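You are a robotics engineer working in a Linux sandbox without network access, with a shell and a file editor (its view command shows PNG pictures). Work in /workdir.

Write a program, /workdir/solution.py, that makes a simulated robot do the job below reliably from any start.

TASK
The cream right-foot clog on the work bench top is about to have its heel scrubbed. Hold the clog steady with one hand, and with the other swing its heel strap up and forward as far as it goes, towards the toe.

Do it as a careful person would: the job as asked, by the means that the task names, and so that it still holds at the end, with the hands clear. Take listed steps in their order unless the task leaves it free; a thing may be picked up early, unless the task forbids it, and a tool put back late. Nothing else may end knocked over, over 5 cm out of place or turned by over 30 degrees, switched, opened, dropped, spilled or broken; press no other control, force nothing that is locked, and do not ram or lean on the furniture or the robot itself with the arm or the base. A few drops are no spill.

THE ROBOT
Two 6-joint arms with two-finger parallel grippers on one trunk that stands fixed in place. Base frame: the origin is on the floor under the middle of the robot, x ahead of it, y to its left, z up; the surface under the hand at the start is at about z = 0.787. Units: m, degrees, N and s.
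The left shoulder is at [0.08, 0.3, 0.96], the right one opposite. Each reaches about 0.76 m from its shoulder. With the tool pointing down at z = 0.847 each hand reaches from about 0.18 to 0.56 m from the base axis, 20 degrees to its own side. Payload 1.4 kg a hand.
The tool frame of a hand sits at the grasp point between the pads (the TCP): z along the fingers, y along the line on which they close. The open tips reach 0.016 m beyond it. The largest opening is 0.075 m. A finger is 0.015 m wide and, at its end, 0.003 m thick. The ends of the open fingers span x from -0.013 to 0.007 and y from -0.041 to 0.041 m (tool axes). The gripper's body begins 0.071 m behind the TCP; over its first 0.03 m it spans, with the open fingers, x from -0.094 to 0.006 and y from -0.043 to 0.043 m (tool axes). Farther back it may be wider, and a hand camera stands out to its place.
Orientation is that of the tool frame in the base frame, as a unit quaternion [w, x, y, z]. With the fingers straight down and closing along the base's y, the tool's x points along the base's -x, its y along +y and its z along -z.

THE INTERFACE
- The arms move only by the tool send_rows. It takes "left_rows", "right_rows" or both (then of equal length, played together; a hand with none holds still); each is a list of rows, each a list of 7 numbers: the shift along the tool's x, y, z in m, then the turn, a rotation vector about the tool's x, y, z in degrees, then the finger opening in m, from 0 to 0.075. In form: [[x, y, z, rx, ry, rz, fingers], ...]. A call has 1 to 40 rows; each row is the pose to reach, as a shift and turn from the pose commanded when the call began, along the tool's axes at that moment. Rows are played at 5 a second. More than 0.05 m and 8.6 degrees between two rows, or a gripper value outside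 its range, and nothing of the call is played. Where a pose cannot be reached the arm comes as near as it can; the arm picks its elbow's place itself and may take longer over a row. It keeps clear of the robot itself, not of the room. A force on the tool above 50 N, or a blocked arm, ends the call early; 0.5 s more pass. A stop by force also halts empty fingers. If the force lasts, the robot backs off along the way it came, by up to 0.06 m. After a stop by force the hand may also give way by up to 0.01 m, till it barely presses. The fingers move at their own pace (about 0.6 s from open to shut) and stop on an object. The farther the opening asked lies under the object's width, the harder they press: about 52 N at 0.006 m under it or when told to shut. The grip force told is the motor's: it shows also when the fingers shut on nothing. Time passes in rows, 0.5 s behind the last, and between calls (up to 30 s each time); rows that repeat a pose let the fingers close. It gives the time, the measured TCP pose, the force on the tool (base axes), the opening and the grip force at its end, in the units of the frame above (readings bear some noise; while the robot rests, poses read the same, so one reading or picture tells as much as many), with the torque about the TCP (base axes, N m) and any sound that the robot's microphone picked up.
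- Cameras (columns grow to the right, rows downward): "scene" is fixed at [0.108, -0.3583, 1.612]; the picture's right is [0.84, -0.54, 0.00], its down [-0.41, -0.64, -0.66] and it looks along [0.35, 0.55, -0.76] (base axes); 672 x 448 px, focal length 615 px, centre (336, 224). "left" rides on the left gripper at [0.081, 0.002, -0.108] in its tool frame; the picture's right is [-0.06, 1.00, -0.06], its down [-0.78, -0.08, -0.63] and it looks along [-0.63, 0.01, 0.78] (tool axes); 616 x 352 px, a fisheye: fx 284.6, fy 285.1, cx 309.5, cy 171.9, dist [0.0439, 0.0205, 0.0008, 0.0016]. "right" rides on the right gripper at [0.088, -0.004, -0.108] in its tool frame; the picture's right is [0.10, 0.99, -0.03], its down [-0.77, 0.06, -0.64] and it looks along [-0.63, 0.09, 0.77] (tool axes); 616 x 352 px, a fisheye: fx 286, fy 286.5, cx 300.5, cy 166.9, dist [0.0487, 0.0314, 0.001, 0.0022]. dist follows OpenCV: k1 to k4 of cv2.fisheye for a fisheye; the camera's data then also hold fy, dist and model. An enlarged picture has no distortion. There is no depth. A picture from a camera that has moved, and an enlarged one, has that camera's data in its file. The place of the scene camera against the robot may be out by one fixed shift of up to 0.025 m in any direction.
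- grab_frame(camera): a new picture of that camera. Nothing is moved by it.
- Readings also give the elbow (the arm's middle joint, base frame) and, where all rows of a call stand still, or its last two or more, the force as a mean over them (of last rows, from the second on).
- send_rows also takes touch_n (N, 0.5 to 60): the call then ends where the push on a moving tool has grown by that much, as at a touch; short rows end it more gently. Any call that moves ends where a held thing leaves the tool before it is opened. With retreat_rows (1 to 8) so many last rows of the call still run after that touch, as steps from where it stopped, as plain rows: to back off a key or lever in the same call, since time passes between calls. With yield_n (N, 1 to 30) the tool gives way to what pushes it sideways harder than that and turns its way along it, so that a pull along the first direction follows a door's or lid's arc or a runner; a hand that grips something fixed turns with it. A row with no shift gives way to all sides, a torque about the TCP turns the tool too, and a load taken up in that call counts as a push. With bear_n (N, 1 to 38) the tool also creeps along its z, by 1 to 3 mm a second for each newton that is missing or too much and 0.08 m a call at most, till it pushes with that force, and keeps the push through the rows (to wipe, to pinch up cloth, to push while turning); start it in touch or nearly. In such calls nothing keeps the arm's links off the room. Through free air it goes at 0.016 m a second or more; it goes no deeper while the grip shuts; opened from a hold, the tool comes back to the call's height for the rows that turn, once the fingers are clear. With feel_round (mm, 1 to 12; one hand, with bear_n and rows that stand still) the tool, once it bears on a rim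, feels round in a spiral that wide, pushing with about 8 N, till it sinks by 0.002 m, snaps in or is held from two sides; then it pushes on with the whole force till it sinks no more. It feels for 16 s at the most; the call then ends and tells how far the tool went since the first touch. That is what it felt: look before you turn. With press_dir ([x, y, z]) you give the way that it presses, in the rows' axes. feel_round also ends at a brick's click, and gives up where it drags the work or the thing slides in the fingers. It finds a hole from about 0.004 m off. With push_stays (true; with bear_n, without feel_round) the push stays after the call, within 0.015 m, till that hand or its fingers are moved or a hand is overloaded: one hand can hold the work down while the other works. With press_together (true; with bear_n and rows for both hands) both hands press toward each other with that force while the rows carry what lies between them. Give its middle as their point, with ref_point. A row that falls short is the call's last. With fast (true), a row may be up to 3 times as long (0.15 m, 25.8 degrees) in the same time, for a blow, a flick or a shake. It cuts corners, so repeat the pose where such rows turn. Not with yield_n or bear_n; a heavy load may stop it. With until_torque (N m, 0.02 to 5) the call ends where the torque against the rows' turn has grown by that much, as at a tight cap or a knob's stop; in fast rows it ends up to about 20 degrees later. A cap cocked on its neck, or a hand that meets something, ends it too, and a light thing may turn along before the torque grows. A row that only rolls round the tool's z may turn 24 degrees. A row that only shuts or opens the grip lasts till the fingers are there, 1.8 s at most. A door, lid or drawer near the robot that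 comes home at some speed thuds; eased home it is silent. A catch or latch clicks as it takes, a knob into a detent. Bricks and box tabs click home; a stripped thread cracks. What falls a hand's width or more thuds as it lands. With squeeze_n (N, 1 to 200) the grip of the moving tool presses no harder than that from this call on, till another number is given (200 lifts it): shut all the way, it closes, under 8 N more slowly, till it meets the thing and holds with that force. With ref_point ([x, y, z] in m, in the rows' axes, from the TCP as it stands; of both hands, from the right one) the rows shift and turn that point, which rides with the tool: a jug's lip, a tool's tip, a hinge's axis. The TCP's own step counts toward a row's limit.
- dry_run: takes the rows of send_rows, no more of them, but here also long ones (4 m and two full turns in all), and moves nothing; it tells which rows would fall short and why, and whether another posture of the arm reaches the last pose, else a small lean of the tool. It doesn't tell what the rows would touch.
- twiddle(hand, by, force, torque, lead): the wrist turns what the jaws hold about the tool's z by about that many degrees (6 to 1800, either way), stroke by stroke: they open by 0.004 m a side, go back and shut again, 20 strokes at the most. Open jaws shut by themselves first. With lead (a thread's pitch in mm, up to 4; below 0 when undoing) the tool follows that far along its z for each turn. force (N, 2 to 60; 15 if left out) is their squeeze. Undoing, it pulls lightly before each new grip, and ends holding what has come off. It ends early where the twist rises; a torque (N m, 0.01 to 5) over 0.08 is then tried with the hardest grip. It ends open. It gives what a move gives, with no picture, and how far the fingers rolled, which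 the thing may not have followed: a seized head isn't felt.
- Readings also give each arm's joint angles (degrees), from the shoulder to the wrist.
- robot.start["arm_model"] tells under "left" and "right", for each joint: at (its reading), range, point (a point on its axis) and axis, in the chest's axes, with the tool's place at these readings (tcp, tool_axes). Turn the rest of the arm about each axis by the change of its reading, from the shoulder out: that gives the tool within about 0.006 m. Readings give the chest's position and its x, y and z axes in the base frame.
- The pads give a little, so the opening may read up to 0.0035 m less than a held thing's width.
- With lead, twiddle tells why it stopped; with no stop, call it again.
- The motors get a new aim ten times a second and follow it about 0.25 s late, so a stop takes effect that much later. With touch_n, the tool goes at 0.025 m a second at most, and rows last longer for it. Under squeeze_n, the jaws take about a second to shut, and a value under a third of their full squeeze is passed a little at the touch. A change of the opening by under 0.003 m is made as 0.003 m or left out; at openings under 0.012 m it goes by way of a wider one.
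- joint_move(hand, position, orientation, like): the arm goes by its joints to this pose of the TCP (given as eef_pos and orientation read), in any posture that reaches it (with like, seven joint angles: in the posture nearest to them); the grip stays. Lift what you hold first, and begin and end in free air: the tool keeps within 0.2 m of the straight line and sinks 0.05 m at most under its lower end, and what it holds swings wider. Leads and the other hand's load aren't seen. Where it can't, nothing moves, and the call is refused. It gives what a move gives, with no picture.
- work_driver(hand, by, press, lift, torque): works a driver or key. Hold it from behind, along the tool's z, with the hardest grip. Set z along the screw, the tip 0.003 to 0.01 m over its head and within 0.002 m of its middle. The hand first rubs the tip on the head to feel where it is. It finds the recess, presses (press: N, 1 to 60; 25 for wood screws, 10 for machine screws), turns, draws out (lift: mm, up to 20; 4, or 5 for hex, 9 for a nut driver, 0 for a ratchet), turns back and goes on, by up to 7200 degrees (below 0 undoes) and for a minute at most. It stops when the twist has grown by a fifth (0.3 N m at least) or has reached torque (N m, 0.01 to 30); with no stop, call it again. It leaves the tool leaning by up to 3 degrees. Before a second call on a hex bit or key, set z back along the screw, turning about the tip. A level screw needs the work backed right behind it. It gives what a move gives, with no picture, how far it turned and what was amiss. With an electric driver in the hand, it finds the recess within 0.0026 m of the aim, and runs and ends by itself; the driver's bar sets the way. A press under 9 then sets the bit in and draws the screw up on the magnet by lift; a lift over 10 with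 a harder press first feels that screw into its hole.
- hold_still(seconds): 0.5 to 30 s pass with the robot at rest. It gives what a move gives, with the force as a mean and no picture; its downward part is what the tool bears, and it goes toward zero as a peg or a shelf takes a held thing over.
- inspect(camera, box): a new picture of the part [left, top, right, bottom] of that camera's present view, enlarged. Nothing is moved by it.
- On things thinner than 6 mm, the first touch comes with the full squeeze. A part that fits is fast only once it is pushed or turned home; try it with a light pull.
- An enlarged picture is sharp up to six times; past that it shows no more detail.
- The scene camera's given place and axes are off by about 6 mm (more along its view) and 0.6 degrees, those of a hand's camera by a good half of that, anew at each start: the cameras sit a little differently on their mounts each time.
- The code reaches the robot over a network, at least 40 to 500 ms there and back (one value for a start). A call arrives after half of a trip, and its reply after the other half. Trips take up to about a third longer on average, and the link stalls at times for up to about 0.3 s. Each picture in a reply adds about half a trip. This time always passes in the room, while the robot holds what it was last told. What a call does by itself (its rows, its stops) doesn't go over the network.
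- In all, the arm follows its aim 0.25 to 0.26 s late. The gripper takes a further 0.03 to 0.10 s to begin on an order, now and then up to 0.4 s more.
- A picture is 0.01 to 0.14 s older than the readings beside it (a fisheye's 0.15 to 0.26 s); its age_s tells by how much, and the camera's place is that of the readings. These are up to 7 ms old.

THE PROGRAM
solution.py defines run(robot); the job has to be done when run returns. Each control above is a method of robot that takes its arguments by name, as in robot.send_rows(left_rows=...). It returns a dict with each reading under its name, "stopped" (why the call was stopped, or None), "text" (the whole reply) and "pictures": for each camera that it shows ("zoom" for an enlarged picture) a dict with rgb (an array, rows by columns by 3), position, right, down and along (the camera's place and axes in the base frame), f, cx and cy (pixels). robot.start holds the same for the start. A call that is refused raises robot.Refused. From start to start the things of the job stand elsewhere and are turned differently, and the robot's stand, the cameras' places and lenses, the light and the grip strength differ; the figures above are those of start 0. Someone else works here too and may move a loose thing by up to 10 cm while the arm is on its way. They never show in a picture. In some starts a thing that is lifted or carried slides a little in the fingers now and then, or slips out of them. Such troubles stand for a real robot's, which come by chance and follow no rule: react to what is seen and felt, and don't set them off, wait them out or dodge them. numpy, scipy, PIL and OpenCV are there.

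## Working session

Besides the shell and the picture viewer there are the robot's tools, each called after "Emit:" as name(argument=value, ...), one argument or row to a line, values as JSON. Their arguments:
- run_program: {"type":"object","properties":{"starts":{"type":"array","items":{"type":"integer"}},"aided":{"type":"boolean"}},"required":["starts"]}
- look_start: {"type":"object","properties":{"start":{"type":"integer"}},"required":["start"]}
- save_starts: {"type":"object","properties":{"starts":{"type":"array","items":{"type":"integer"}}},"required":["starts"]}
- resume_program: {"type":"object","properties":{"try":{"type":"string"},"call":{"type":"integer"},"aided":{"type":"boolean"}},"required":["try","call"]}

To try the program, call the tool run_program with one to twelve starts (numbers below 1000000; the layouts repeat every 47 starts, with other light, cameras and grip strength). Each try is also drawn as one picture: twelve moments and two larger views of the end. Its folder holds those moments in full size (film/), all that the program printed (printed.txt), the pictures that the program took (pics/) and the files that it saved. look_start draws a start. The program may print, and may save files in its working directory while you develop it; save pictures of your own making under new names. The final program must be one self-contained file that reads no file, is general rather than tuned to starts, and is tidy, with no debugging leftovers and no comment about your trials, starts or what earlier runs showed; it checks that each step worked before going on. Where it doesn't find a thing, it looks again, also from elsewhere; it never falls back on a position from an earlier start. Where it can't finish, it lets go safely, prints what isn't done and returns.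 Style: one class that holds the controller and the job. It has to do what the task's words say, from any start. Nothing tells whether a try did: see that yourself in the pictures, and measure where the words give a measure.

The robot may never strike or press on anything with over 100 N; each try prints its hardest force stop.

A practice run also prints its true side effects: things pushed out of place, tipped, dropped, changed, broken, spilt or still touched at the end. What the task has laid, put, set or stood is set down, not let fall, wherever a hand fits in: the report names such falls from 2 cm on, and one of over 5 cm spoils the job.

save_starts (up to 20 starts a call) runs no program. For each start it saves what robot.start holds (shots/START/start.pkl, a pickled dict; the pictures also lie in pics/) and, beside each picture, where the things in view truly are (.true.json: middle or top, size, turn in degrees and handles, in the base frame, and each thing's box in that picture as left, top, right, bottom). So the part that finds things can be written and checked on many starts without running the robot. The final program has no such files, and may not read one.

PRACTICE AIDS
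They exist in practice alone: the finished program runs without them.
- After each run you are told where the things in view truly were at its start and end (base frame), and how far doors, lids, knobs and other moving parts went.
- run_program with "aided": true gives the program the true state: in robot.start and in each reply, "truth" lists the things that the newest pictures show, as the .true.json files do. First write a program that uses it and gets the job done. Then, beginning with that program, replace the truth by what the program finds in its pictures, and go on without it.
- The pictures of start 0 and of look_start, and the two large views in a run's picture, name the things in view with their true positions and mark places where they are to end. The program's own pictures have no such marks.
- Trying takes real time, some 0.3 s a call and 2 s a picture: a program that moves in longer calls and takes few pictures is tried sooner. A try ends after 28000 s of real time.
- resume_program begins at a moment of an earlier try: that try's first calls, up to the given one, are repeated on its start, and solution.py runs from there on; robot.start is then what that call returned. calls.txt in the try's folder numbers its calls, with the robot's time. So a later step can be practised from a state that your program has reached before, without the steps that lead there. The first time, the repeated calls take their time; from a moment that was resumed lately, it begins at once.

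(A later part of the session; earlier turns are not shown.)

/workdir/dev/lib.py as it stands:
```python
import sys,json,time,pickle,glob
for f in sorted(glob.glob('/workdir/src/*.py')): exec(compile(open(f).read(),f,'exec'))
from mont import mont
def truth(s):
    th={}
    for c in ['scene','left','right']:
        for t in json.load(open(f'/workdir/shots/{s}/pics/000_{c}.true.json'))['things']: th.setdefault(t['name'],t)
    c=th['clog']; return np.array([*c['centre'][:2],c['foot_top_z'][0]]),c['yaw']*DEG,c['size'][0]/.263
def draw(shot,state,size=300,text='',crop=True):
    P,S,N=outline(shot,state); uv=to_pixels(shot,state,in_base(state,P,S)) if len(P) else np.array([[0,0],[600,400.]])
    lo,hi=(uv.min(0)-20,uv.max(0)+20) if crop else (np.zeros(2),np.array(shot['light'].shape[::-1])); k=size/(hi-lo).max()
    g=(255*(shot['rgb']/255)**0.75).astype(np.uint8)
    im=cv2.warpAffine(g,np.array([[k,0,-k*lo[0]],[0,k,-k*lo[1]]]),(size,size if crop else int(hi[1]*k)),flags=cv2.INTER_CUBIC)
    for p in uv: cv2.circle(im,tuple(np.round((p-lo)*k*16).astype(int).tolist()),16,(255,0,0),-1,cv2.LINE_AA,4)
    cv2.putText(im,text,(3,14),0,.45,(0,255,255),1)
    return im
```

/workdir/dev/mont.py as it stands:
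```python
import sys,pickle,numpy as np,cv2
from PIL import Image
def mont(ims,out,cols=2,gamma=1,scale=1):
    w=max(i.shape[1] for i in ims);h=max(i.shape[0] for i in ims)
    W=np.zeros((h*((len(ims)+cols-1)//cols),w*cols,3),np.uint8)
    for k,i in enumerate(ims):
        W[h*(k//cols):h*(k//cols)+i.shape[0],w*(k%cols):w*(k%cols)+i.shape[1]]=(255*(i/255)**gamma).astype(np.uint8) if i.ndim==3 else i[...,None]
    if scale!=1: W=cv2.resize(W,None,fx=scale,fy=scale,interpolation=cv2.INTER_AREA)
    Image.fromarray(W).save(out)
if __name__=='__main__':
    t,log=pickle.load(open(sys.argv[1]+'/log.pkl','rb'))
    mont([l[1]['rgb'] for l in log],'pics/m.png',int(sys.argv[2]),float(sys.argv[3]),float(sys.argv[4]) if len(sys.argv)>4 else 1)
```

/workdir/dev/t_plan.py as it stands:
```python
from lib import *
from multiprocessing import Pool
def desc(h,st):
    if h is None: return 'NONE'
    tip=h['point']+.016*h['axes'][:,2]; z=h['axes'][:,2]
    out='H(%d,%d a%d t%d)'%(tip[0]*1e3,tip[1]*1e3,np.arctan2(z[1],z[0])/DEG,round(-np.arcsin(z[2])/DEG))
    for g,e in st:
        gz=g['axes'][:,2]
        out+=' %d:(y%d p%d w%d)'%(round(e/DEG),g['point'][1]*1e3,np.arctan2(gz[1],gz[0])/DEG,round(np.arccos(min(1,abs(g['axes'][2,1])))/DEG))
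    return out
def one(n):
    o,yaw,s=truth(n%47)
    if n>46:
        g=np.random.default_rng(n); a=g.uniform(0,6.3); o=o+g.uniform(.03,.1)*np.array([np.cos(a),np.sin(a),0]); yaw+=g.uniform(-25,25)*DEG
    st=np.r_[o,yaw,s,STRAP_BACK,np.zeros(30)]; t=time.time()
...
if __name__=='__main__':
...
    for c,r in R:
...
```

```bash
cd /workdir && python3 dev/sum.py $(ls -dv runs/018_*) | cut -c1-700; ls runs/018_start0 runs/018_start0/film
```

```text
0: l 2.2 H(-109,7 a-40 t26) 65:(y-31 p44 w10) 135:(y-29 p74 w10) (17 hold_down MOVED 35 2) <17 the holding fingers don't rest on the clog> (18 release_clog MOVED 27 -4) (19 back_off MOVED 11 1) l 2.3 H(-109,7 a-40 t26) 51:(y-30 p54 w10) 135:(y-20 p69 w10) (33 hold_down MOVED 37 0) <33 the holding fingers don't rest on the clog> (34 release_clog MOVED 28 -2) (35 back_off MOVED 11 0) l 2.5 H(-109,7 a-40 t26) 65:(y-38 p39 w10) 135:(y-29 p74 w10) (49 hold_down MOVED 48 2) <49 the holding fingers don't rest on the clog> (50 release_clog MOVED 40 -7) (51 back_off MOVED 10 -1) (52 travel MOVED 79 -18) (53 BADLOOK left 0.22) <53 the clog isn't seen where it was> l 2.2 H(-107,10 a-25 t18) 51:(y-30 p5
1: (7 BADLOOK right 0.49) <7 the clog isn't seen where it was> (10 BADLOOK left 0.53) <10 the clog isn't seen where it was> l 3.6 H(-113,0 a35 t18) 51:(y-35 p91 w20) 135:(y-29 p64 w0) (24 hold_down MOVED 10 2) (25 hold_down MOVED 32 2) <25 the holding fingers don't rest on the clog> (26 release_clog MOVED 23 -1) (27 back_off MOVED 18 3) l 2.8 H(-109,15 a24 t18) 135:(y-29 p75 w20) <38 the left hand doesn't get to its place> l 2.7 H(-112,3 a15 t18) 135:(y-29 p74 w10) (51 reach_in MOVED 5 3) (53 hold_down MOVED 5 1) (54 hold_down MOVED 32 2) <54 the holding fingers don't rest on the clog> (55 release_clog MOVED 7 1) (56 back_off MOVED 40 3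) | fit0.58 est23 n58 99s
2: l 2.0 H(36,0 a160 t20) 135:(y27 p-79 w10) <17 the left arm stopped short: stopped in row 13 (left hand): the arm was blocked; the commanded pose is now the measured one> <18 the left arm stopped short: out of reach> <19 the left arm stopped short: out of reach> l 2.4 H(36,0 a160 t20) 135:(y27 p-79 w10) <32 the left arm stopped short: stopped in row 12 (left hand): the arm was blocked; the commanded pose is now the measured one> <33 the left arm stopped short: out of reach> <34 the left arm stopped short: out of reach> l 2.5 H(36,0 a160 t20) 135:(y27 p-89 w0) <48 the left arm stopped short: stopped in row 13 (left hand): the arm was blocked; the commanded pose is now the measured one> <49 
3: l 3.0 H(44,0 a160 t20) 135:(y22 p-34 w0) (9 travel MOVED 80 30) (10 BADLOOK left 0.29) <10 the clog isn't seen where it was> (11 BADLOOK search scene 0.42) l 4.1 H(51,0 a140 t20) 65:(y21 p-45 w10) 135:(y22 p-24 w20) <25 the holding fingers don't rest on the clog> l 4.4 H(52,0 a119 t20) 65:(y11 p-40 w10) 135:(y22 p-34 w20) [s22 tilt18 mv3 yw4 tq1.3 F8 g19-20] (54 set_fingers MOVED 23 -2) <57 the right arm stopped short: out of reach> l 4.7 H(51,0 a140 t20) 52:(y28 p-69 w10) 135:(y22 p-34 w10) <73 the holding fingers don't rest on the clog> l 4.6 H(51,0 a140 t20) 65:(y21 p-45 w10) 135:(y31 p-17 w20) <88 the holding fingers don't rest on the clog> | fit0.63 est23 n92 203s
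4: l 3.2 H(-104,11 a-57 t18) 79:(y-13 p13 w30) 135:(y-31 p44 w10) [s28 tilt13 mv27 yw8 tq0.9 F13 g9-22] <27 the strap isn't between the fingers> (28 release_strap MOVED 5 -1) (29 set_fingers MOVED 13 3) (31 BADLOOK right 0.47) (32 release_clog MOVED 28 -1) l 2.6 H(-104,11 a-57 t26) 82:(y-13 p13 w20) 135:(y-22 p39 w10) <44 the left hand doesn't get to its place> l 3.1 H(-104,11 a-57 t26) 82:(y-13 p13 w30) 135:(y-30 p54 w0) [s36 tilt16 mv21 yw8 tq1.0 F15 g10-22] <70 the strap isn't between the fingers> (72 set_fingers MOVED 15 5) (74 BADLOOK right 0.39) (75 release_clog MOVED 33 -3) l 2.0 H(-104,11 a-57 t26) 93:(y-23 p8 w10) 135:(y-30 p54 w0) (84 BADLOOK left 0.50) <84 the clog isn't seen wher
5: l 1.4 H(-111,4 a-20 t18) 135:(y-21 p50 w20) (8 travel MOVED 70 5) (13 BADLOOK left 0.51) <13 the clog isn't seen where it was> l 1.3 H(-112,0 a0 t18) 135:(y-30 p54 w10) (36 BADLOOK right 0.43) <36 the clog isn't seen where it was> (40 BADLOOK right 0.45) (41 release_clog MOVED 9 -1) (42 back_off MOVED 6 -1) l 1.6 H(-110,7 a-5 t18) 135:(y-21 p50 w20) [s22 tilt23 mv41 yw20 tq1.2 F13 g6-22] <67 the strap isn't between the fingers> (68 release_strap MOVED 7 -2) (69 set_fingers MOVED 40 11) (70 back_off MOVED 13 5) (71 BADLOOK right 0.27) (72 release_clog MOVED 27 -3) (73 back_off MOVED 32 -2) l 1.7 H(-107,10 a-25 t26) 135:(y-21 p60 w20) (87 hold_down MOVED 12 0) (88 travel MOVED 15 1) (89 BAD
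6: l 0.9 H(-111,4 a-20 t26) 135:(y-29 p74 w0) (8 travel MOVED 55 4) (9 BADLOOK left 0.23) <9 the clog isn't seen where it was> l 1.3 H(-112,0 a0 t18) 135:(y-35 p89 w0) [s135 tilt1 mv2 yw1 tq0.4 F10 g21-21] | fit0.67 est137 n53 97s
7: r 1.9 H(-109,-7 a40 t18) 66:(y21 p-45 w10) 135:(y28 p-69 w10) (16 hold_down MOVED 24 0) (18 BADLOOK left 0.40) <18 the clog isn't seen where it was> (19 release_clog MOVED 15 0) (20 back_off MOVED 11 0) r 2.4 H(-111,-4 a20 t18) 80:(y35 p-54 w10) 135:(y27 p-79 w10) (27 BADLOOK right 0.46) <27 the clog isn't seen where it was> r 2.4 H(-113,0 a35 t18) 66:(y30 p-39 w10) 135:(y28 p-69 w10) (42 hold_down MOVED 5 0) (43 travel MOVED 19 0) (44 BADLOOK left 0.45) <44 the clog isn't seen where it was> (46 back_off MOVED 21 0) r 2.3 H(-109,-7 a40 t18) 80:(y21 p-45 w10) 135:(y27 p-79 w10) (61 hold_down MOVED 20 0) (63 BADLOOK left 0.41) <63 the clog isn't seen where it was> (64 release_clog MOVED 12 
8: l 3.6 H(4,0 a-140 t50) 80:(y28 p-69 w0) <17 the holding fingers don't rest on the clog> l 4.0 H(4,0 a-140 t50) 80:(y28 p-69 w0) <33 the holding fingers don't rest on the clog> l 4.4 H(4,0 a-140 t35) 80:(y19 p-74 w0) <49 the left arm stopped short: stopped in row 14 (left hand): the arm was blocked; the commanded pose is now the measured one> <51 the left arm stopped short: out of reach> l 4.6 H(4,0 a-120 t35) 80:(y34 p-74 w0) <65 the left arm stopped short: stopped in row 15 (left hand): the arm was blocked (hand on something outside); the commanded pose is now the measured one> <67 the left arm stopped short: out of reach> l 4.7 H(4,0 a-160 t35) 80:(y27 p-89 w0) <80 the holding fingers d
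9: l 2.0 H(-109,7 a-40 t26) 66:(y-31 p44 w10) 135:(y-29 p74 w10) (17 hold_down MOVED 28 0) (18 travel MOVED 6 2) (19 BADLOOK right 0.43) <19 the clog isn't seen where it was> (20 release_clog MOVED 34 -1) l 2.3 H(-109,7 a-40 t26) 66:(y-29 p64 w10) 135:(y-29 p74 w10) (36 hold_down MOVED 29 0) (38 BADLOOK right 0.39) <38 the clog isn't seen where it was> (39 release_clog MOVED 36 -9) l 2.5 H(-107,10 a-25 t26) 66:(y-36 p70 w10) 135:(y-29 p74 w10) (55 hold_down MOVED 11 -1) (56 travel MOVED 16 0) (57 BADLOOK right 0.54) <57 the clog isn't seen where it was> (58 release_clog MOVED 31 -10) l 2.3 H(-109,7 a-40 t18) 52:(y-22 p39 w10) 135:(y-29 p74 w0) (74 hold_down MOVED 10 -1) (75 travel MOVED 7 0)
10: r 2.9 H(52,0 a-160 t35) 135:(y-29 p74 w10) <23 the left hand doesn't get to its place> (30 travel MOVED 80 -17) (31 BADLOOK left 0.22) <31 the clog isn't seen where it was> r 4.0 H(-111,8 a-87 t18) 93:(y-36 p81 w20) 135:(y-3 p-3 w10) (45 hold_down MOVED 4 0) (46 hold_down MOVED 30 1) (48 BADLOOK left 0.30) <48 the clog isn't seen where it was> (49 release_clog MOVED 15 1) (50 back_off MOVED 17 -9) r 4.4 H(-111,8 a-87 t18) 78:(y-36 p82 w30) 135:(y-12 p24 w10) (64 hold_down MOVED 31 1) (66 BADLOOK left 0.29) <66 the clog isn't seen where it was> (67 release_clog MOVED 17 -2) (68 back_off MOVED 15 0) r 4.5 H(-111,8 a-87 t18) 79:(y-28 p88 w30) 135:(y-17 p49 w0) (89 BADLOOK left 0.54) <89 the
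11: r 4.0 H(44,0 a-140 t20) 79:(y-35 p90 w10) 135:(y-21 p59 w0) (17 hold_down MOVED 14 4) <17 the right arm stopped short: stopped in row 13 (right hand): the arm was blocked; the commanded pose is now the measured one> <18 the right arm stopped short: out of reach> <21 the right arm stopped short: out of reach> r 4.6 H(36,0 a-140 t20) 64:(y-35 p91 w20) 135:(y-29 p74 w0) (35 hold_down MOVED 13 1) <35 the right arm stopped short: stopped in row 13 (right hand): the arm was blocked; the commanded pose is now the measured one> <36 the right arm stopped short: out of reach> <39 the right arm stopped short: out of reach> r 4.2 H(36,0 a-160 t20) 93:(y-40 p83 w10) 135:(y-29 p74 w10) (53 hold_down M
runs/018_start0:
calls.txt
film
film.png
log.pkl
pics
printed.txt
solution.py

runs/018_start0/film:
00_0s.png
01_11s.png
02_24s.png
03_35s.png
04_49s.png
05_63s.png
06_72s.png
07_83s.png
08_92s.png
09_104s.png
10_117s.png
11_126s.png
```

```bash
cd /workdir && cat dev/lib.py dev/t_plan.py; python3 dev/show.py 2 runs/018_start0 | head -40
```

```text
import sys,json,time,pickle,glob
for f in sorted(glob.glob('/workdir/src/*.py')): exec(compile(open(f).read(),f,'exec'))
from mont import mont
def truth(s):
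    th={}
    for c in ['scene','left','right']:
        for t in json.load(open(f'/workdir/shots/{s}/pics/000_{c}.true.json'))['things']: th.setdefault(t['name'],t)
    c=th['clog']; return np.array([*c['centre'][:2],c['foot_top_z'][0]]),c['yaw']*DEG,c['size'][0]/.263
def draw(shot,state,size=300,text='',crop=True):
    P,S,N=outline(shot,state); uv=to_pixels(shot,state,in_base(state,P,S)) if len(P) else np.array([[0,0],[600,400.]])
    lo,hi=(uv.min(0)-20,uv.max(0)+20) if crop else (np.zeros(2),np.array(shot['light'].shape[::-1])); k=size/(hi-lo).max()
    g=(255*(shot['rgb']/255)**0.75).astype(np.uint8)
    im=cv2.warpAffine(g,np.array([[k,0,-k*lo[0]],[0,k,-k*lo[1]]]),(size,size if crop else int(hi[1]*k)),flags=cv2.INTER_CUBIC)
    for p in uv: cv2.circle(im,tuple(np.round((p-lo)*k*16).astype(int).tolist()),16,(255,0,0),-1,cv2.LINE_AA,4)
    cv2.putText(im,text,(3,14),0,.45,(0,255,255),1)
    return im
from lib import *
from multiprocessing import Pool
def desc(h,st):
    if h is None: return 'NONE'
    tip=h['point']+.016*h['axes'][:,2]; z=h['axes'][:,2]
    out='H(%d,%d a%d t%d)'%(tip[0]*1e3,tip[1]*1e3,np.arctan2(z[1],z[0])/DEG,round(-np.arcsin(z[2])/DEG))
    for g,e in st:
        gz=g['axes'][:,2]
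        out+=' %d:(y%d p%d w%d)'%(round(e/DEG),g['point'][1]*1e3,np.arctan2(gz[1],gz[0])/DEG,round(np.arccos(min(1,abs(g['axes'][2,1])))/DEG))
    return out
def one(n):
    o,yaw,s=truth(n%47)
    if n>46:
        g=np.random.default_rng(n); a=g.uniform(0,6.3); o=o+g.uniform(.03,.1)*np.array([np.cos(a),np.sin(a),0]); yaw+=g.uniform(-25,25)*DEG
    st=np.r_[o,yaw,s,STRAP_BACK,np.zeros(30)]; t=time.time()
    c,h,H,S=plan(st,np.zeros)
    return c,'%d %s %d %s %.1f %s %.0fs'%(n,o.round(2),round(yaw/DEG),h[0],c,desc(H,S),time.time()-t)
if __name__=='__main__':
    R=Pool(2).map(one,[int(a) for a in sys.argv[1:]] or range(141))
    for c,r in R:
        if c>4.2 or len(R)<20: print(r)
== runs/018_start0 (0.787, 1.0) T(500 26 y-4 t0 s22)
3   look search scene 0.79 [472  10 781] y-3.9 k0.980 s22
5   look left 0.89 [487  17 780] y-4.5 k0.987 s22
7   look right 0.84 [496  24 782] y-2.7 k0.989 s22
7 PLAN left 2.2 H(-109,7 a-40 t26) 65:(y-31 p44 w10) 135:(y-29 p74 w10)
9   look left 0.76 [493  26 784] y-3.0 k0.987 s23
11   look left 0.71 [491  24 788] y-3.3 k0.979 s23
13   look left 0.88 [490  23 791] y-3.9 k0.970 s23
15 l attempt>hold_down F [-1 -1  4] g0.0   
16 l attempt>hold_down F [-1  1  5] g0.0 T(499 26 y-4 t1 s22)  
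      want rest [-2.  1. -3.]
17 l attempt>hold_down F [-1  1 14] g0.0 T(485 29 y-2 t21 s22)  
      want rest [-12.   2. -15.]
      SETBACK the holding fingers don't rest on the clog
18 l guarded>release_clog F [1 0 0] g0.0 T(495 21 y-6 t6 s22)  
19 l back_off>move F [ 2 -2 -2] g0.0 T(497 20 y-5 t0 s22)  
21   look left 0.95 [490  23 790] y-6.0 k0.971 s23
23   look right 0.82 [491  22 791] y-5.6 k0.972 s23
23 PLAN left 2.3 H(-109,7 a-40 t26) 51:(y-30 p54 w10) 135:(y-20 p69 w10)
25   look left 0.75 [491  20 791] y-5.4 k0.972 s23
27   look left 0.68 [492  20 791] y-5.3 k0.973 s23
29   look left 0.89 [491  20 792] y-5.5 k0.971 s23
31 l attempt>hold_down F [0 1 5] g0.0   
32 l attempt>hold_down F [0 2 7] g0.0 T(496 20 y-5 t2 s22)  
      want rest [-4. -0. -4.]
33 l attempt>hold_down F [-2  1 14] g0.0 T(481 23 y-5 t22 s22)  
      want rest [-12.   0. -16.]
      SETBACK the holding fingers don't rest on the clog
34 l guarded>release_clog F [ 2  2 -1] g0.0 T(491 16 y-7 t6 s22)  
35 l back_off>move F [ 1 -1 -5] g0.0 T(493 16 y-7 t0 s22)  
37   look left 0.89 [489  21 791] y-7.1 k0.971 s23
39   look right 0.85 [488  15 790] y-7.4 k0.974 s23
39 PLAN left 2.5 H(-109,7 a-40 t26) 65:(y-38 p39 w10) 135:(y-29 p74 w10)
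41   look left 0.77 [489  15 790] y-7.2 k0.974 s23
43   look left 0.72 [489  15 790] y-7.0 k0.975 s23
45   look left 0.89 [488  15 790] y-7.2 k0.973 s23
47 l attempt>hold_down F [-1  1  5] g0.0 T(493 15 y-6 t0 s22)  
48 l attempt>hold_down F [0 0 8] g0.0   
      want rest [-4. -0. -3.]
49 l attempt>hold_down F [-4  2 12] g0.0 T(473 23 y-4 t27 s22)  
```

View /workdir/runs/018_start0/film.png

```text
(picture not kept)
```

```bash
cd /workdir && ls dev runs | tr '\n' ' '; echo; cat dev/e6.py | head -70; for d in runs/01[3-6]_*; do echo == $d; head -c 1500 $d/printed.txt; done
```

```text
dev: base.py cal.py e1.py e10.py e2.py e3.py e4.py e5.py e6.py e7.py e8.py e9.py fit.pkl fit0.py fit1.py kfit.py kin.py lib.py mont.py plan0.py plan1.py plans.pkl shape.py show.py sum.py t_plan.py t_search.py views.pkl wrap.py  runs: 002_start1 005_start0 005_start106 005_start12 005_start141 005_start143 005_start153 005_start2 005_start47 005_start49 005_start59 005_start94 005_start96 006_start0 007_start0 007_start27 007_start30 008_start0 008_start47 009_start0 009_start47 010_start0 011_start0 011_start141 011_start94 012_start0 012_start141 013_start0 013_start141 014_start0 015_start0 016_start11 016_start3 016_start8 017_start16 017_start20 018_start0 018_start1 018_start10 018_start11 018_start2 018_start3 018_start4 018_start5 018_start6 018_start7 018_start8 018_start9 
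def run(robot):
    b=A(robot)
    def tru():
        t={x['name']:x for x in b.r['truth']}
        o=np.array([*t['clog']['centre'][:2],t['clog']['foot_top_z'][0]]); C=Rot.from_euler('z',t['clog']['yaw'],degrees=True).as_matrix()
        return o,C,t['right heel strap']['now']
    o,C,_=tru()
    W=lambda p:o+C@p
    R=frame([0.35,-0.93,-0.15],[-0.93,-0.35,0.0])
    at=lambda back:W([-0.112,0.022,0.066])-back*R[:,2]-[0.002,0.004,-0.004]
    print(np.degrees(ik(1,at(0.1),R)[0]))
    b.go('left',[(b.pose('left')[0]+[0,0,.07],b.pose('left')[1])],gap=0)
    b.jm('left',at(0.08)+[0,0.05,0.08],R)
    b.to('left',[(at(0.05),R)]); b.to('left',[(at(0.0),R)],step=.01)
    b.grab('left'); b.zoom(W([0,0,0.08]),0.14)
    for g in np.arange(0.015,0.076,0.005):
        b.to('left',[(at(0)+[0,0,max(0,g-0.02)/2],R)],gap=min(0.075,float(g)),quiet=True)
        print(round(g,3),b.r['left_finger_gap'],b.r['left_grip_force'],b.r['left_wrist_force'],b.tr())
    b.grab('left'); b.zoom(W([0,0,0.08]),0.14)
    b.to('left',[(at(0)+[0,0,0.025],R)],gap=0.02)
    b.grab('left'); b.zoom(W([0,0,0.08]),0.14)
    b.save()
== runs/013_start0
t1.2 left err [-0.8  0.2 -6.2] [ 0.   0.8 -0.1] F [-2.6, -0.2, -1.9] gap 0.0  ([0.5, 0.026, 0.836], -4.0, 0, 22.0)
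0.015 0.015 0.015 ([0.526, -0.021, 0.836], -12.0, 0, 22.0)
0.025 0.0249 0.0249 ([0.526, -0.021, 0.836], -12.0, 0, 22.0)
0.035 0.0351 0.0351 ([0.526, -0.021, 0.836], -12.0, 0, 22.0)
0.045 0.045 0.045 ([0.526, -0.021, 0.836], -12.0, 0, 22.0)
l [-0.  0.  0.] [-0.1  0.2  0.4] F [ 2.2 -2.3  1.2]  ([0.526, -0.021, 0.836], -12.0, 0, 22.0)
0.03 0.03 0.0 ([0.526, -0.021, 0.836], -12.0, 0, 22.0)
0.024 0.024 0.1 ([0.524, -0.021, 0.836], -12.0, 0, 22.0)
0.02 0.0201 0.1 ([0.523, -0.02, 0.836], -12.0, 0, 22.0)
0.016 0.0159 0.1 ([0.521, -0.02, 0.836], -12.0, 0, 22.0)
0.013 0.0132 1.5 ([0.521, -0.019, 0.836], -11.0, 0, 22.0)
0.01 0.0087 2.2 ([0.525, 0.003, 0.84], -1.0, 2, 22.0)
0.005 0.0048 17.0 ([0.531, 0.005, 0.873], 0.0, 18, 22.0)
0 0.0042 52.1 ([0.529, 0.006, 0.877], 0.0, 19, 22.0)
4 l [ 0. -0.  5.] [-0.5 -0.3  0. ] F [-0.  -0.1  0.8]  ([0.525, 0.007, 0.868], -1.0, 19, 22.0)
   z [0.3967, 0.0064, 0.8887] 0.0042
8 l [ 6. -5. 23.] [-1.9 -2.5  0.2] F [ 1.6 -1.4  8. ]  ([0.525, 0.007, 0.869], -1.0, 19, 21.9)
   z [0.3956, 0.0061, 0.8876] 0.0042
12 l [ 9. -7. 34.] [-3.  -3.7  0.1] F [-4.   3.2  9.5]  ([0.524, 0.007, 0.87], -1.0, 19, 21.9)
   z [0.3949, 0.0066, 0.8865] 0.0039
16 l [ 12. -10.  45.] [-3.9 -4.9  0.3] F [-2.1  1.9 13.8]  ([0.523, 0.007, 0.871], -1.0, 20, 21.8)
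   z [0.3938, 0.0068, 0.885] 0.0042
20 l [ 20. -13.  50.] [-4.7 -7.   0.2] F [-1.9  2.3 15.7]  ([0.527, 0.008== runs/013_start141
t1.2 left err [-1.8  0.5 -4.5] [ 0.  1. -0.] F [-5.4, 0.6, -3.1] gap 0.0  ([0.5, 0.026, 0.836], -4.0, 0, 22.0)
0.015 0.014 0.014 ([0.499, 0.022, 0.839], -3.0, 4, 23.2)
0.025 0.0234 0.0238 ([0.496, 0.019, 0.844], -4.0, 6, 29.4)
0.035 0.0328 0.0331 ([0.494, 0.016, 0.849], -6.0, 8, 35.9)
0.045 0.0432 0.0432 ([0.493, 0.014, 0.854], -7.0, 11, 43.6)
l [-0.  0. -4.] [0.2 0.7 0.3] F [ 5.3 -4.3  1.1]  ([0.506, 0.018, 0.836], -4.0, 0, 43.6)
0.03 0.0299 0.5 ([0.505, 0.018, 0.836], -5.0, 0, 43.6)
0.024 0.0241 0.0 ([0.505, 0.022, 0.836], -3.0, 0, 43.6)
0.02 0.0202 0.2 ([0.504, 0.023, 0.836], -2.0, 0, 43.6)
0.016 0.0169 4.0 ([0.504, 0.023, 0.837], -2.0, 1, 43.6)
0.013 0.0144 12.6 ([0.501, 0.026, 0.843], -1.0, 4, 43.6)
0.01 0.0094 4.9 ([0.514, 0.029, 0.87], 0.0, 19, 43.6)
0.005 0.0068 12.2 ([0.519, 0.03, 0.888], 1.0, 28, 43.3)
0 0.0068 12.5 ([0.519, 0.03, 0.888], 1.0, 28, 43.3)
4 l [-5.  1.  6.] [-0.4  1.   0.3] F [ 1.1 -1.3  3.3]  ([0.511, 0.032, 0.884], 0.0, 28, 43.2)
   z [0.3884, 0.0302, 0.92] 0.0065
8 l [-9.  2. 15.] [-0.5  1.2  0.4] F [-3.   2.   4.8]  ([0.5, 0.035, 0.892], 2.0, 35, 43.2)
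   z [0.3758, 0.0347, 0.9126] 0.004
12 l [-3. -2. 28.] [-1.6 -1.1  0.1] F [-0.5 -0.4 10.8]  ([0.496, 0.035, 0.895], 1.0, 37, 43.0)
   z [0.3715, 0.0343, 0.9093] 0.0043
16 l [ 1. -3. 38.] [-2.3 -2.6  0.4] F [-2.9  2.  12.7]  ([0.497, 0.035, 0.894], 1.0, 36, 40.4)
   z [0.3718, 0.0335, 0.905] 0.0043
20 l [16. -6. 36.] [-2.6 -5.9  0.5] F [-0.1  0.8 12.7]  ([0.516, 0.034, 0.88], 1.0, 26, 26.5)
   z [0.38== runs/014_start0
side by side every row is in reach
tips every row is in reach
down 0.70 left hand would fall short: row 17, 18, 19, 20, 21, 22, 23, 24, 25, 26, 27, 28, 29, 30, 31, 32, 33, 34, 35, 36, 37, 38, 39, 40 (row 17: the arm would meet the robot's body; short by 0.006 m and 0.0 degrees; no clear posture reaches the last pose from here)
down 0.80 left hand would fall short: row 20, 21, 22, 23, 24, 25, 26, 27, 28, 29, 30, 31, 32, 33, 34, 35, 36, 37, 38, 39, 40 (row 20: the arm would meet the robot's body; short by 0.013 m and 0.0 degrees; no clear posture reaches the last pose from here)
down 0.88 left hand would fall short: row 40 (row 40: the arm would meet the robot's body; short by 0.007 m and 0.0 degrees; no clear posture reaches the last pose from here)
down 0.93 left hand would fall short: row 40 (row 40: the arm would meet the robot's body; short by 0.007 m and 0.0 degrees; no clear posture reaches the last pose from here)
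level left hand would fall short: row 25, 26, 27, 28, 29, 30, 31, 32, 33, 34, 35, 36, 37, 38, 39, 40 (row 25: the arm would meet the robot's body; short by 0.012 m and 0.0 degrees; no clear posture reaches the last pose from here)
own left hand would fall short: row 28, 29, 30, 31, 32, 33, 34, 35, 36, 37, 38, 39, 40 (row 28: the arm would meet the robot's body; short by 0.013 m and 0.0 degrees; no clear posture reaches the last pose from here)
dict_keys(['stopped', 'text', 'every row is in reach', 'truth', 'pictures'])
== runs/015_start0
[0.5505, -0.0018, 1.0563]
side by side left hand would fall short: row 31, 32, 33, 34, 35, 36, 37, 38, 39, 40 (row 31: the arm would meet the other arm; short by 0.006 m and 0.0 degrees; no clear posture reaches the last pose from here; it does with the tool turned by [-6.0, -21.0, -20.0] degrees about the base axes)
tips every row is in reach
tip to body left hand would fall short: row 40 (row 40: the arm would meet the other arm; short by 0.008 m and 0.0 degrees; no clear posture reaches the last pose from here; it does with the tool turned by [0.0, 1.0, -15.0] degrees about the base axes)
tip to cam every row is in reach
side by side [89, 79, 68, 57, 47, 36, 26, 15, 5, -6, -17, -27, -38, -48, -58, -68, -75, -68, -58, -61]
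tips [27, 22, 17, 13, 8, 3, 0, -5, -5, -5, -6, -6, -9, -13, -15, -18, -21, -22, -23, -22]
tip to body [33, 28, 23, 18, 13, 8, 4, -1, -6, -11, -15, -17, -19, -21, -20, -21, -20, -20, -20, -24]
tip to cam [59, 54, 49, 44, 39, 34, 29, 24, 19, 14, 9, 4, -1, -6, -11, -15, -18, -21, -21, -25]
== runs/016_start11
== runs/016_start3
== runs/016_start8
```

```bash
cd /workdir && for d in runs/012_* runs/011_*; do echo == $d; head -c 1700 $d/printed.txt; done; cat dev/e5.py | head -50; cat runs/018_start0/pics/000_scene.true.json 2>/dev/null | head -0; python3 -c "
import json
for t in json.load(open('shots/0/pics/000_scene.true.json'))['things'][:3]: print(t)"
```

```text
== runs/012_start0
[  2.87807731  34.22423174 149.99209166 -67.86829179 -70.34764485
 -64.99448579]
t1.2 left err [-0.5  0.3 -7.1] [-0.1  1.   0. ] F [1.0, -0.4, -1.3] gap 0.0  ([0.5, 0.026, 0.836], -4.0, 0, 22.0)
l [-2.  1.  2.] [-0.  -0.3  0.1] F [-1.6  1.5  3.4]  ([0.5, 0.026, 0.836], -4.0, 0, 22.0)
l [-2.  2.  1.] [ 0.1 -0.1  0.1] F [-1.6  1.7  3.2]  ([0.5, 0.026, 0.836], -4.0, 0, 22.0)
0.015 0.0129 0.0 [-1.9, 1.3, 2.2] ([0.5, 0.024, 0.84], -4.0, 7, 22.6)
0.02 0.0168 0.0 [-0.9, 1.7, 2.6] ([0.499, 0.024, 0.842], -5.0, 7, 25.2)
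0.025 0.0216 0.0 [-1.1, 0.2, -1.1] ([0.498, 0.022, 0.846], -5.0, 8, 28.5)
0.03 0.0264 0.0 [-0.1, 1.1, -1.0] ([0.498, 0.022, 0.848], -5.0, 9, 31.8)
0.035 0.0318 0.1 [0.5, -1.1, -0.7] ([0.497, 0.021, 0.85], -5.0, 10, 35.8)
0.04 0.0363 0.0 [1.2, 0.2, -1.7] ([0.497, 0.022, 0.853], -5.0, 11, 39.3)
0.045 0.0417 0.2 [1.8, -0.5, -1.8] ([0.496, 0.022, 0.856], -5.0, 12, 43.7)
0.05 0.0477 0.0 [-0.1, 0.3, -1.0] ([0.497, 0.022, 0.855], -6.0, 13, 47.2)
0.055 0.0525 0.1 [2.5, -0.1, -1.1] ([0.498, 0.023, 0.853], -5.0, 12, 49.1)
0.06 0.0561 0.0 [1.5, -0.6, -1.5] ([0.498, 0.022, 0.854], -5.0, 12, 51.2)
0.065 0.0615 0.0 [2.0, -0.8, -1.4] ([0.497, 0.022, 0.856], -6.0, 13, 55.0)
0.07 0.0696 0.1 [1.9, -1.0, -2.9] ([0.499, 0.03, 0.836], -4.0, 0, 57.5)
0.075 0.075 0.1 [2.0, -0.2, -2.1] ([0.499, 0.03, 0.836], -4.0, 0, 57.5)
l [ 1. -0.  2.] [-0.2 -0.2 -0.3] F [1.  0.2 0.5]  ([0.499, 0.03, 0.836], -4.0, 0, 57.5)
== runs/012_start141
[  2.87807731  34.22423174 149.99209166 -67.86829179 -70.34764485
 -64.99448579]
t1.2 left err [-1.4  0.4 -4.4] [ 0.   0.9 -0. ] F [-5.1, 0.8, -2.6] gap 0.0  ([0.5, 0.026, 0.836], -4.0, 0, 22.0)
l [-2.  2.  2.] [-0.  -0.2 -0. ] F [-1.3  1.1  3. ]  ([0.5, 0.026, 0.836], -4.0, 0, 22.0)
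l [-2.  1.  1.] [-0.  -0.1 -0.2] F [-2.1  1.2  3.1]  ([0.499, 0.025, 0.836], -2.0, 0, 22.0)
0.015 0.0137 0.1 [-1.8, 1.0, 1.8] ([0.5, 0.022, 0.839], -3.0, 4, 23.2)
0.02 0.018 0.1 [-0.6, 1.0, 2.4] ([0.5, 0.022, 0.84], -3.0, 5, 25.9)
0.025 0.023 0.0 [0.7, 0.7, -0.4] ([0.498, 0.021, 0.843], -4.0, 6, 29.3)
0.03 0.0284 0.0 [0.3, 1.3, -1.3] ([0.497, 0.02, 0.846], -4.0, 7, 32.9)
0.035 0.0335 0.0 [1.2, 0.4, -1.8] ([0.496, 0.019, 0.849], -5.0, 8, 36.6)
0.04 0.0374 0.1 [1.6, -0.8, -2.5] ([0.495, 0.019, 0.851], -5.0, 9, 39.4)
0.045 0.0432 0.0 [0.9, -0.3, -2.6] ([0.494, 0.018, 0.853], -5.0, 10, 43.7)
0.05 0.05 0.0 [1.5, -0.7, -1.4] ([0.504, 0.029, 0.836], -1.0, 0, 47.1)
0.055 0.0551 0.1 [2.2, -0.4, -2.7] ([0.504, 0.029, 0.836], -1.0, 0, 47.2)
0.06 0.0601 0.1 [1.7, -0.2, -2.9] ([0.504, 0.028, 0.836], -1.0, 0, 48.3)
0.065 0.0648 0.0 [0.6, -0.3, -2.5] ([0.504, 0.028, 0.836], -1.0, 0, 48.5)
0.07 0.0698 0.2 [0.9, -0.1, -2.2] ([0.504, 0.029, 0.836], -1.0, 0, 49.0)
0.075 0.0749 0.1 [1.2, -0.7, -2.4] ([0.504, 0.029, 0.836], -1.0, 0, 49.0)
l [ 0. -0.  6.] [-0.5 -1.  -0.6] F [-0.   0.4  2.8]  ([0.504, 0.029, 0.836], -1.0, 0, 48.7)
== runs/011_start0
[ -25.0332934    64.44313563  175.01511577 -142.46827121  -11.75108325
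  -88.5696111 ]
t1.2 left err [-0.5  0.3 -7.1] [-0.1  1.   0. ] F [1.0, -0.4, -1.3] gap 0.0  ([0.5, 0.026, 0.836], -4.0, 0, 22.0)
Traceback (most recent call last):
  File "solution.py", line 108, in run
    b.jm('left',at(0.08)+[0,0.05,0.08],R)
    ~~~~^^^^^^^^^^^^^^^^^^^^^^^^^^^^^^^^^
  File "solution.py", line 80, in jm
    s.r=s.robot.joint_move(hand=h,position=[float(v) for v in p],orientation=[float(v) for v in q[[3,0,1,2]]]); s.cmd[h]=(np.array(p),R)
        ~~~~~~~~~~~~~~~~~~^^^^^^^^^^^^^^^^^^^^^^^^^^^^^^^^^^^^^^^^^^^^^^^^^^^^^^^^^^^^^^^^^^^^^^^^^^^^^^^^^^^^
Refused: it found no way there; nothing moved
== runs/011_start141
[ -25.0332934    64.44313563  175.01511577 -142.46827121  -11.75108325
  -88.5696111 ]
t1.2 left err [-1.4  0.4 -4.4] [ 0.   0.9 -0. ] F [-5.1, 0.8, -2.6] gap 0.0  ([0.5, 0.026, 0.836], -4.0, 0, 22.0)
Traceback (most recent call last):
  File "solution.py", line 108, in run
    b.jm('left',at(0.08)+[0,0.05,0.08],R)
    ~~~~^^^^^^^^^^^^^^^^^^^^^^^^^^^^^^^^^
  File "solution.py", line 80, in jm
    s.r=s.robot.joint_move(hand=h,position=[float(v) for v in p],orientation=[float(v) for v in q[[3,0,1,2]]]); s.cmd[h]=(np.array(p),R)
        ~~~~~~~~~~~~~~~~~~^^^^^^^^^^^^^^^^^^^^^^^^^^^^^^^^^^^^^^^^^^^^^^^^^^^^^^^^^^^^^^^^^^^^^^^^^^^^^^^^^^^^
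Refused: it found no way there; nothing moved
== runs/011_start94
[ -25.0332934    64.44313563  175.01511577 -142.46827121  -11.75108325
  -88.5696111 ]
t1.3 left err [-1.4  0.7 -5.9] [0.1 1.  0.1] F [-1.0, 0.5, -2.5] gap 0.0  ([0.5, 0.026, 0.836], -4.0, 0, 22.0)
Traceback (most recent call last):
  File "solution.py", line 108, in run
    b.jm('left',at(0.08)+[0,0.05,0.08],R)
    ~~~~^^^^^^^^^^^^^^^^^^^^^^^^^^^^^^^^^
  File "solution.py", line 80, in jm
    s.r=s.robot.joint_move(hand=h,position=[float(v) for v in p],orientation=[float(v) for v in q[[3,0,1,2]]]); s.cmd[h]=(np.array(p),R)
        ~~~~~~~~~~~~~~~~~~^^^^^^^^^^^^^^^^^^^^^^^^^^^^^^^^^^^^^^^^^^^^^^^^^^^^^^^^^^^^^^^^^^^^^^^^^^^^^^^^^^^^
Refused: it found no way there; nothing moved
def run(robot):
    b=A(robot)
    def tru():
        t={x['name']:x for x in b.r['truth']}
        o=np.array([*t['clog']['centre'][:2],t['clog']['foot_top_z'][0]]); C=Rot.from_euler('z',t['clog']['yaw'],degrees=True).as_matrix()
        return o,C,t['right heel strap']['now']
    o,C,_=tru()
    W=lambda p:o+C@p
    Rh=frame([0.6,0.6,-0.5],[-0.7,0.7,-0.1])
    ph=W([-0.108,-0.015,0.042])-0.016*Rh[:,2]+[.004,.004,.004]
    R=frame([0.45,-0.85,-0.2],[-0.8,-0.5,0.1])
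    def at(a,back=0):
        S=Rot.from_euler('y',a,degrees=True).as_matrix()
        return W(np.array([-0.0253,0,0.0547])+S@[-0.088,0.027,-0.016])-(back-0.002)*R[:,2]-[0.002,0.004,-0.004]
    b.go('right',[(b.pose('right')[0]+[0,0,.07],b.pose('right')[1])],gap=0);b.go('left',[(b.pose('left')[0]+[0,0,.07],b.pose('left')[1])],gap=0)
    b.jm('right',ph-0.15*Rh[:,2],Rh); b.jm('left',at(16,0.15),R)
    b.to('left',[(at(16,0.06),R)],quiet=True)
    b.to('right',[(ph-0.04*Rh[:,2]+[0,0,.005],Rh)],quiet=True); b.to('right',[(ph+[0,0,.008],Rh)],step=.01)
    b.grab('left'); b.grab('right')
    for f in (8,16,24): b.to('right',[lean(-1,ph,Rh,np.array([0,0,-f]))],step=.008)
    b.to('left',[(at(18),R)],step=0.01)
    b.grab('left'); b.grab('right')
    f=6; a0=22
    for i in range(16):
        a=tru()[2]
        if a-a0<4: f+=2
        a0=a
        T=C@[np.sin(np.radians(a)),0,np.cos(np.radians(a))]
        if a>35: b.to('right',[lean(-1,ph,Rh,np.array([0,0,-24])-T*[.7,.7,0]*f)],step=.008,quiet=True)
        print(f,end=' '); b.to('left',[lean(1,at(a+5),R,f*T)],step=0.006)
        if f>26 or a>130: break
        if i%4==3: b.zoom(W([0,0,0.08]),0.14)
    b.zoom(W([0,0,0.08]),0.14)
    b.save()
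{'name': 'clog', 'centre': [0.5, 0.026, 0.836], 'size': [0.263, 0.104, 0.099], 'yaw': -4.0, 'tilt': 0, 'foot_top_z': [0.787, 0.886], 'box': [332, 265, 481, 370]}
{'name': 'right heel strap', 'centre': [0.417, 0.029, 0.865], 'handles': [[0.377, 0.035, 0.881]], 'moves': 'turns', 'axis': [0.07, 1.0, 0.0], 'pivot': [0.475, 0.028, 0.842], 'now': 22.0, 'shut_open': [8.0, 135.0], 'box': [333, 290, 421, 352]}
{'name': 'shoe brush', 'centre': [0.815, -0.256, 0.799], 'size': [0.17, 0.026, 0.039], 'yaw': 31.0, 'tilt': 14, 'foot_top_z': [0.76, 0.839]}
```

```bash
cd /workdir && cat runs/010_start0/printed.txt | cut -c1-170; python3 dev/show.py 2 runs/017_start20 runs/017_start16 runs/018_start6 | grep -A1 swing | grep -v '^--' | paste - - | cut -c1-170;  python3 dev/show.py 2 runs/018_start4 | grep -A1 swing | grep -v '^--' | paste - - | cut -c1-170
```

```text
t1.3 right err [-0.9  0.9 -5.8] [-0.1  0.8  0.1] F [-4.8, 0.1, -3.0] gap 0.0  ([0.5, 0.026, 0.836], -4.0, 0, 22.0)
t2.4 left err [-2.3  0.3 -6.8] [0.  1.1 0. ] F [-0.7, 0.4, -3.3] gap 0.0  ([0.5, 0.026, 0.836], -4.0, 0, 22.0)
r [-2. -2.  1.] [-0.5 -0.1  0.3] F [-2.2 -2.8  2.1]  ([0.5, 0.026, 0.836], -4.0, 0, 22.0)
r [31. 28. 62.] [10.4 -9.9  0.5] F [-2.3 -2.5 12. ]  ([0.502, 0.027, 0.837], -4.0, 0, 22.0)
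r [ 70.  62. 106.] [ 19.9 -18.2   0.1] F [-3.5 -2.6 19.7]  ([0.501, 0.028, 0.838], -4.0, 1, 22.0)
r [107. 100. 131.] [ 28.8 -25.9  -0.2] F 0  ([0.489, 0.032, 0.858], -2.0, 13, 22.0)
l [-1.  2.  1.] [-0.  -0.2  0.2] F [-2.   2.3  2.5]  ([0.49, 0.031, 0.858], -3.0, 13, 22.0)
8 l [-15.   4. -52.] [ 4.8 10.2  0.6] F [ -0.9  -0.4 -14.2]  ([0.494, 0.026, 0.855], -5.0, 11, 22.2)
10 l [-17.   4. -62.] [ 5.8 12.2  0.7] F [ -1.3  -0.6 -15.2]  ([0.495, 0.025, 0.854], -6.0, 10, 22.2)
12 l [-18.   4. -71.] [ 6.7 13.8  0.9] F [ -1.9  -1.1 -14.4]  ([0.496, 0.022, 0.852], -8.0, 9, 22.5)
14 l [-18.   3. -80.] [ 7.4 15.4  0.8] F [ -2.1  -2.1 -19.3]  ([0.498, 0.02, 0.849], -9.0, 9, 23.1)
16 l [-19.   1. -88.] [ 8.4 17.7  0.5] F [ -2.5  -2.7 -19.5]  ([0.499, 0.019, 0.847], -10.0, 10, 24.2)
18 l [ -23.    0. -102.] [ 9.3 20.2 -0.2] F 0  ([0.499, 0.019, 0.847], -10.0, 10, 24.2)
20 l [ -22.   -1. -109.] [10.5 22.2 -0.4] F [ -3.4  -2.8 -23.3]  ([0.5, 0.019, 0.85], -11.0, 11, 24.4)
22 l [ -21.   -2. -115.] [11.6 24.5 -0.1] F [ -3.9  -1.9 -21.8]  ([0.503, 0.019, 0.855], -11.0, 12, 24.9)
24 l [ -19.   -3. -119.] [12.5 25.9 -0.3] F [ -3.4  -2.  -23.9]  ([0.506, 0.02, 0.862], -12.0, 14, 25.1)
26 l [ -16.   -5. -128.] [13.1 27.6 -0.6] F 0  ([0.509, 0.019, 0.867], -12.0, 15, 25.2)
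28 l [ -12.   -7. -131.] [13.9 28.7 -0.7] F [ -2.7  -2.1 -24. ]  ([0.513, 0.018, 0.876], -13.0, 16, 25.4)
22 l stroke>swing F [ 0 -3 -3] g22.4 T(557 84 y67 t0 s34)  	      want 35 now 36 torque 2.1
23 l stroke>swing F [-4 -5 -4] g22.4 T(556 84 y68 t0 s50)  	      want 49 now 53 torque 2.0
24 l stroke>swing F [-3 -3  0] g22.4 T(556 84 y68 t0 s65)  	      want 63 now 67 torque 1.7
25 l stroke>swing F [-2 -4  0] g22.4 T(556 84 y68 t1 s79)  	      want 77 now 81 torque 1.3
26 l stroke>swing F [-4 -2  1] g22.4 T(557 83 y68 t1 s93)  	      want 91 now 95 torque 1.0
27 l stroke>swing F [-2 -2  2] g22.4 T(557 84 y67 t0 s106)  	      want 105 now 107 torque 1.1
28 l stroke>swing F [-1 -1  3] g22.4 T(557 84 y67 t0 s120)  	      want 119 now 122 torque 1.2
29 l stroke>swing F [ 0 -1  2] g22.4 T(557 84 y67 t0 s133)  	      want 133 now 135 torque 1.7
30 l stroke>swing F [-3 -3  4] g22.4 T(557 84 y67 t0 s135)  	      want 135 now 138 torque 2.2
22 r stroke>swing F [11 -2 -5] g21.8 T(591 -49 y135 t0 s26)  	      want 36 now 27 torque 4.0
23 r stroke>swing F [ 6 -5 -6] g22.3 T(595 -45 y141 t1 s55)  	      want 50 now 58 torque 4.0
24 r stroke>swing F [ 9 -5 -6] g22.3 T(597 -45 y142 t2 s70)  	      want 64 now 74 torque 4.0
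25 r stroke>swing F [ 9 -5 -3] g22.3 T(597 -45 y142 t3 s83)  	      want 78 now 87 torque 4.0
26 r stroke>swing F [10 -5 -1] g22.3 T(597 -45 y141 t3 s96)  	      want 92 now 101 torque 2.9
27 r stroke>swing F [10 -3  0] g22.2 T(597 -47 y140 t2 s106)  	      want 106 now 110 torque 2.6
28 r stroke>swing F [ 9 -1  1] g22.2 T(597 -48 y139 t2 s119)  	      want 120 now 123 torque 2.1
29 r stroke>swing F [9 1 2] g22.2 T(595 -51 y138 t2 s129)  	      want 134 now 133 torque 2.3
30 r stroke>swing F [9 1 2] g22.2 T(595 -51 y138 t2 s130)  	      want 135 now 134 torque 2.4
33 r attempt>swing F [ 2  3 -2] g21.3 T(614 210 y-40 t0 s36)  	      want 36 now 38 torque 1.0 holder 1
34 r attempt>swing F [ 1  3 -2] g21.3 T(614 210 y-40 t0 s49)  	      want 49 now 50 torque 0.8 holder 1
35 r attempt>swing F [ 5  9 -3] g21.3 T(614 210 y-39 t0 s62)  	      want 62 now 61 torque 0.9 holder 1
36 r attempt>swing F [ 3  6 -1] g21.3 T(614 210 y-39 t0 s75)  	      want 75 now 74 torque 1.0 holder 1
37 r attempt>swing F [0 5 3] g21.3 T(614 210 y-39 t0 s89)  	      want 88 now 87 torque 1.0 holder 1
38 r attempt>swing F [-3  2  7] g21.3 T(613 209 y-40 t1 s103)  	      want 101 now 101 torque 1.0 holder 1
39 r attempt>swing F [-2  3  7] g21.3 T(613 209 y-40 t1 s116)  	      want 114 now 116 torque 0.7 holder 1
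40 r attempt>swing F [-5  1  7] g21.3 T(613 209 y-40 t1 s129)  	      want 127 now 129 torque 0.5 holder 1
41 r attempt>swing F [-3  2 10] g21.3 T(614 209 y-39 t1 s135)  	      want 140 now 136 torque 0.9 holder 1
26 r attempt>swing F [  2   2 -12] g18.5 T(405 -190 y-28 t2 s24)  	      want 37 now 26 torque 2.3 holder 1
27 r attempt>swing F [ -3   1 -14] g9.4 T(388 -205 y-35 t13 s28)  	      want 51 now 28 torque 3.0 holder 7
69 r attempt>swing F [  1   0 -14] g19.6 T(401 -207 y-34 t1 s32)  	      want 42 now 34 torque 2.0 holder 0
70 r attempt>swing F [  2   6 -14] g10.3 T(388 -223 y-41 t16 s36)  	      want 55 now 35 torque 3.0 holder 8
110 r attempt>swing F [ 2  4 -4] g22.9 T(404 -228 y-39 t1 s47)  	      want 47 now 47 torque 1.2 holder 1
111 r attempt>swing F [-1  2 -3] g22.7 T(404 -228 y-39 t2 s57)  	      want 58 now 58 torque 1.3 holder 1
112 r attempt>swing F [-4  1  3] g22.7 T(404 -228 y-40 t2 s68)  	      want 70 now 70 torque 1.3 holder 2
113 r attempt>swing F [-4  2  5] g22.7 T(404 -228 y-40 t2 s80)  	      want 81 now 82 torque 1.3 holder 2
114 r attempt>swing F [-8  0  7] g22.7 T(404 -229 y-40 t2 s91)  	      want 92 now 93 torque 1.2 holder 2
127 r attempt>swing F [-2  5  3] g22.6 T(409 -224 y-37 t0 s101)  	      want 100 now 100 torque 1.3 holder 3
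128 r attempt>swing F [-2  4  5] g22.6 T(409 -224 y-37 t0 s114)  	      want 114 now 113 torque 1.3 holder 3
129 r attempt>swing F [-1  3  6] g22.6 T(409 -224 y-37 t0 s127)  	      want 127 now 126 torque 1.4 holder 3
130 r attempt>swing F [-6  3 10] g23.0 T(409 -224 y-37 t0 s135)  	      want 140 now 134 torque 2.0 holder 3
```

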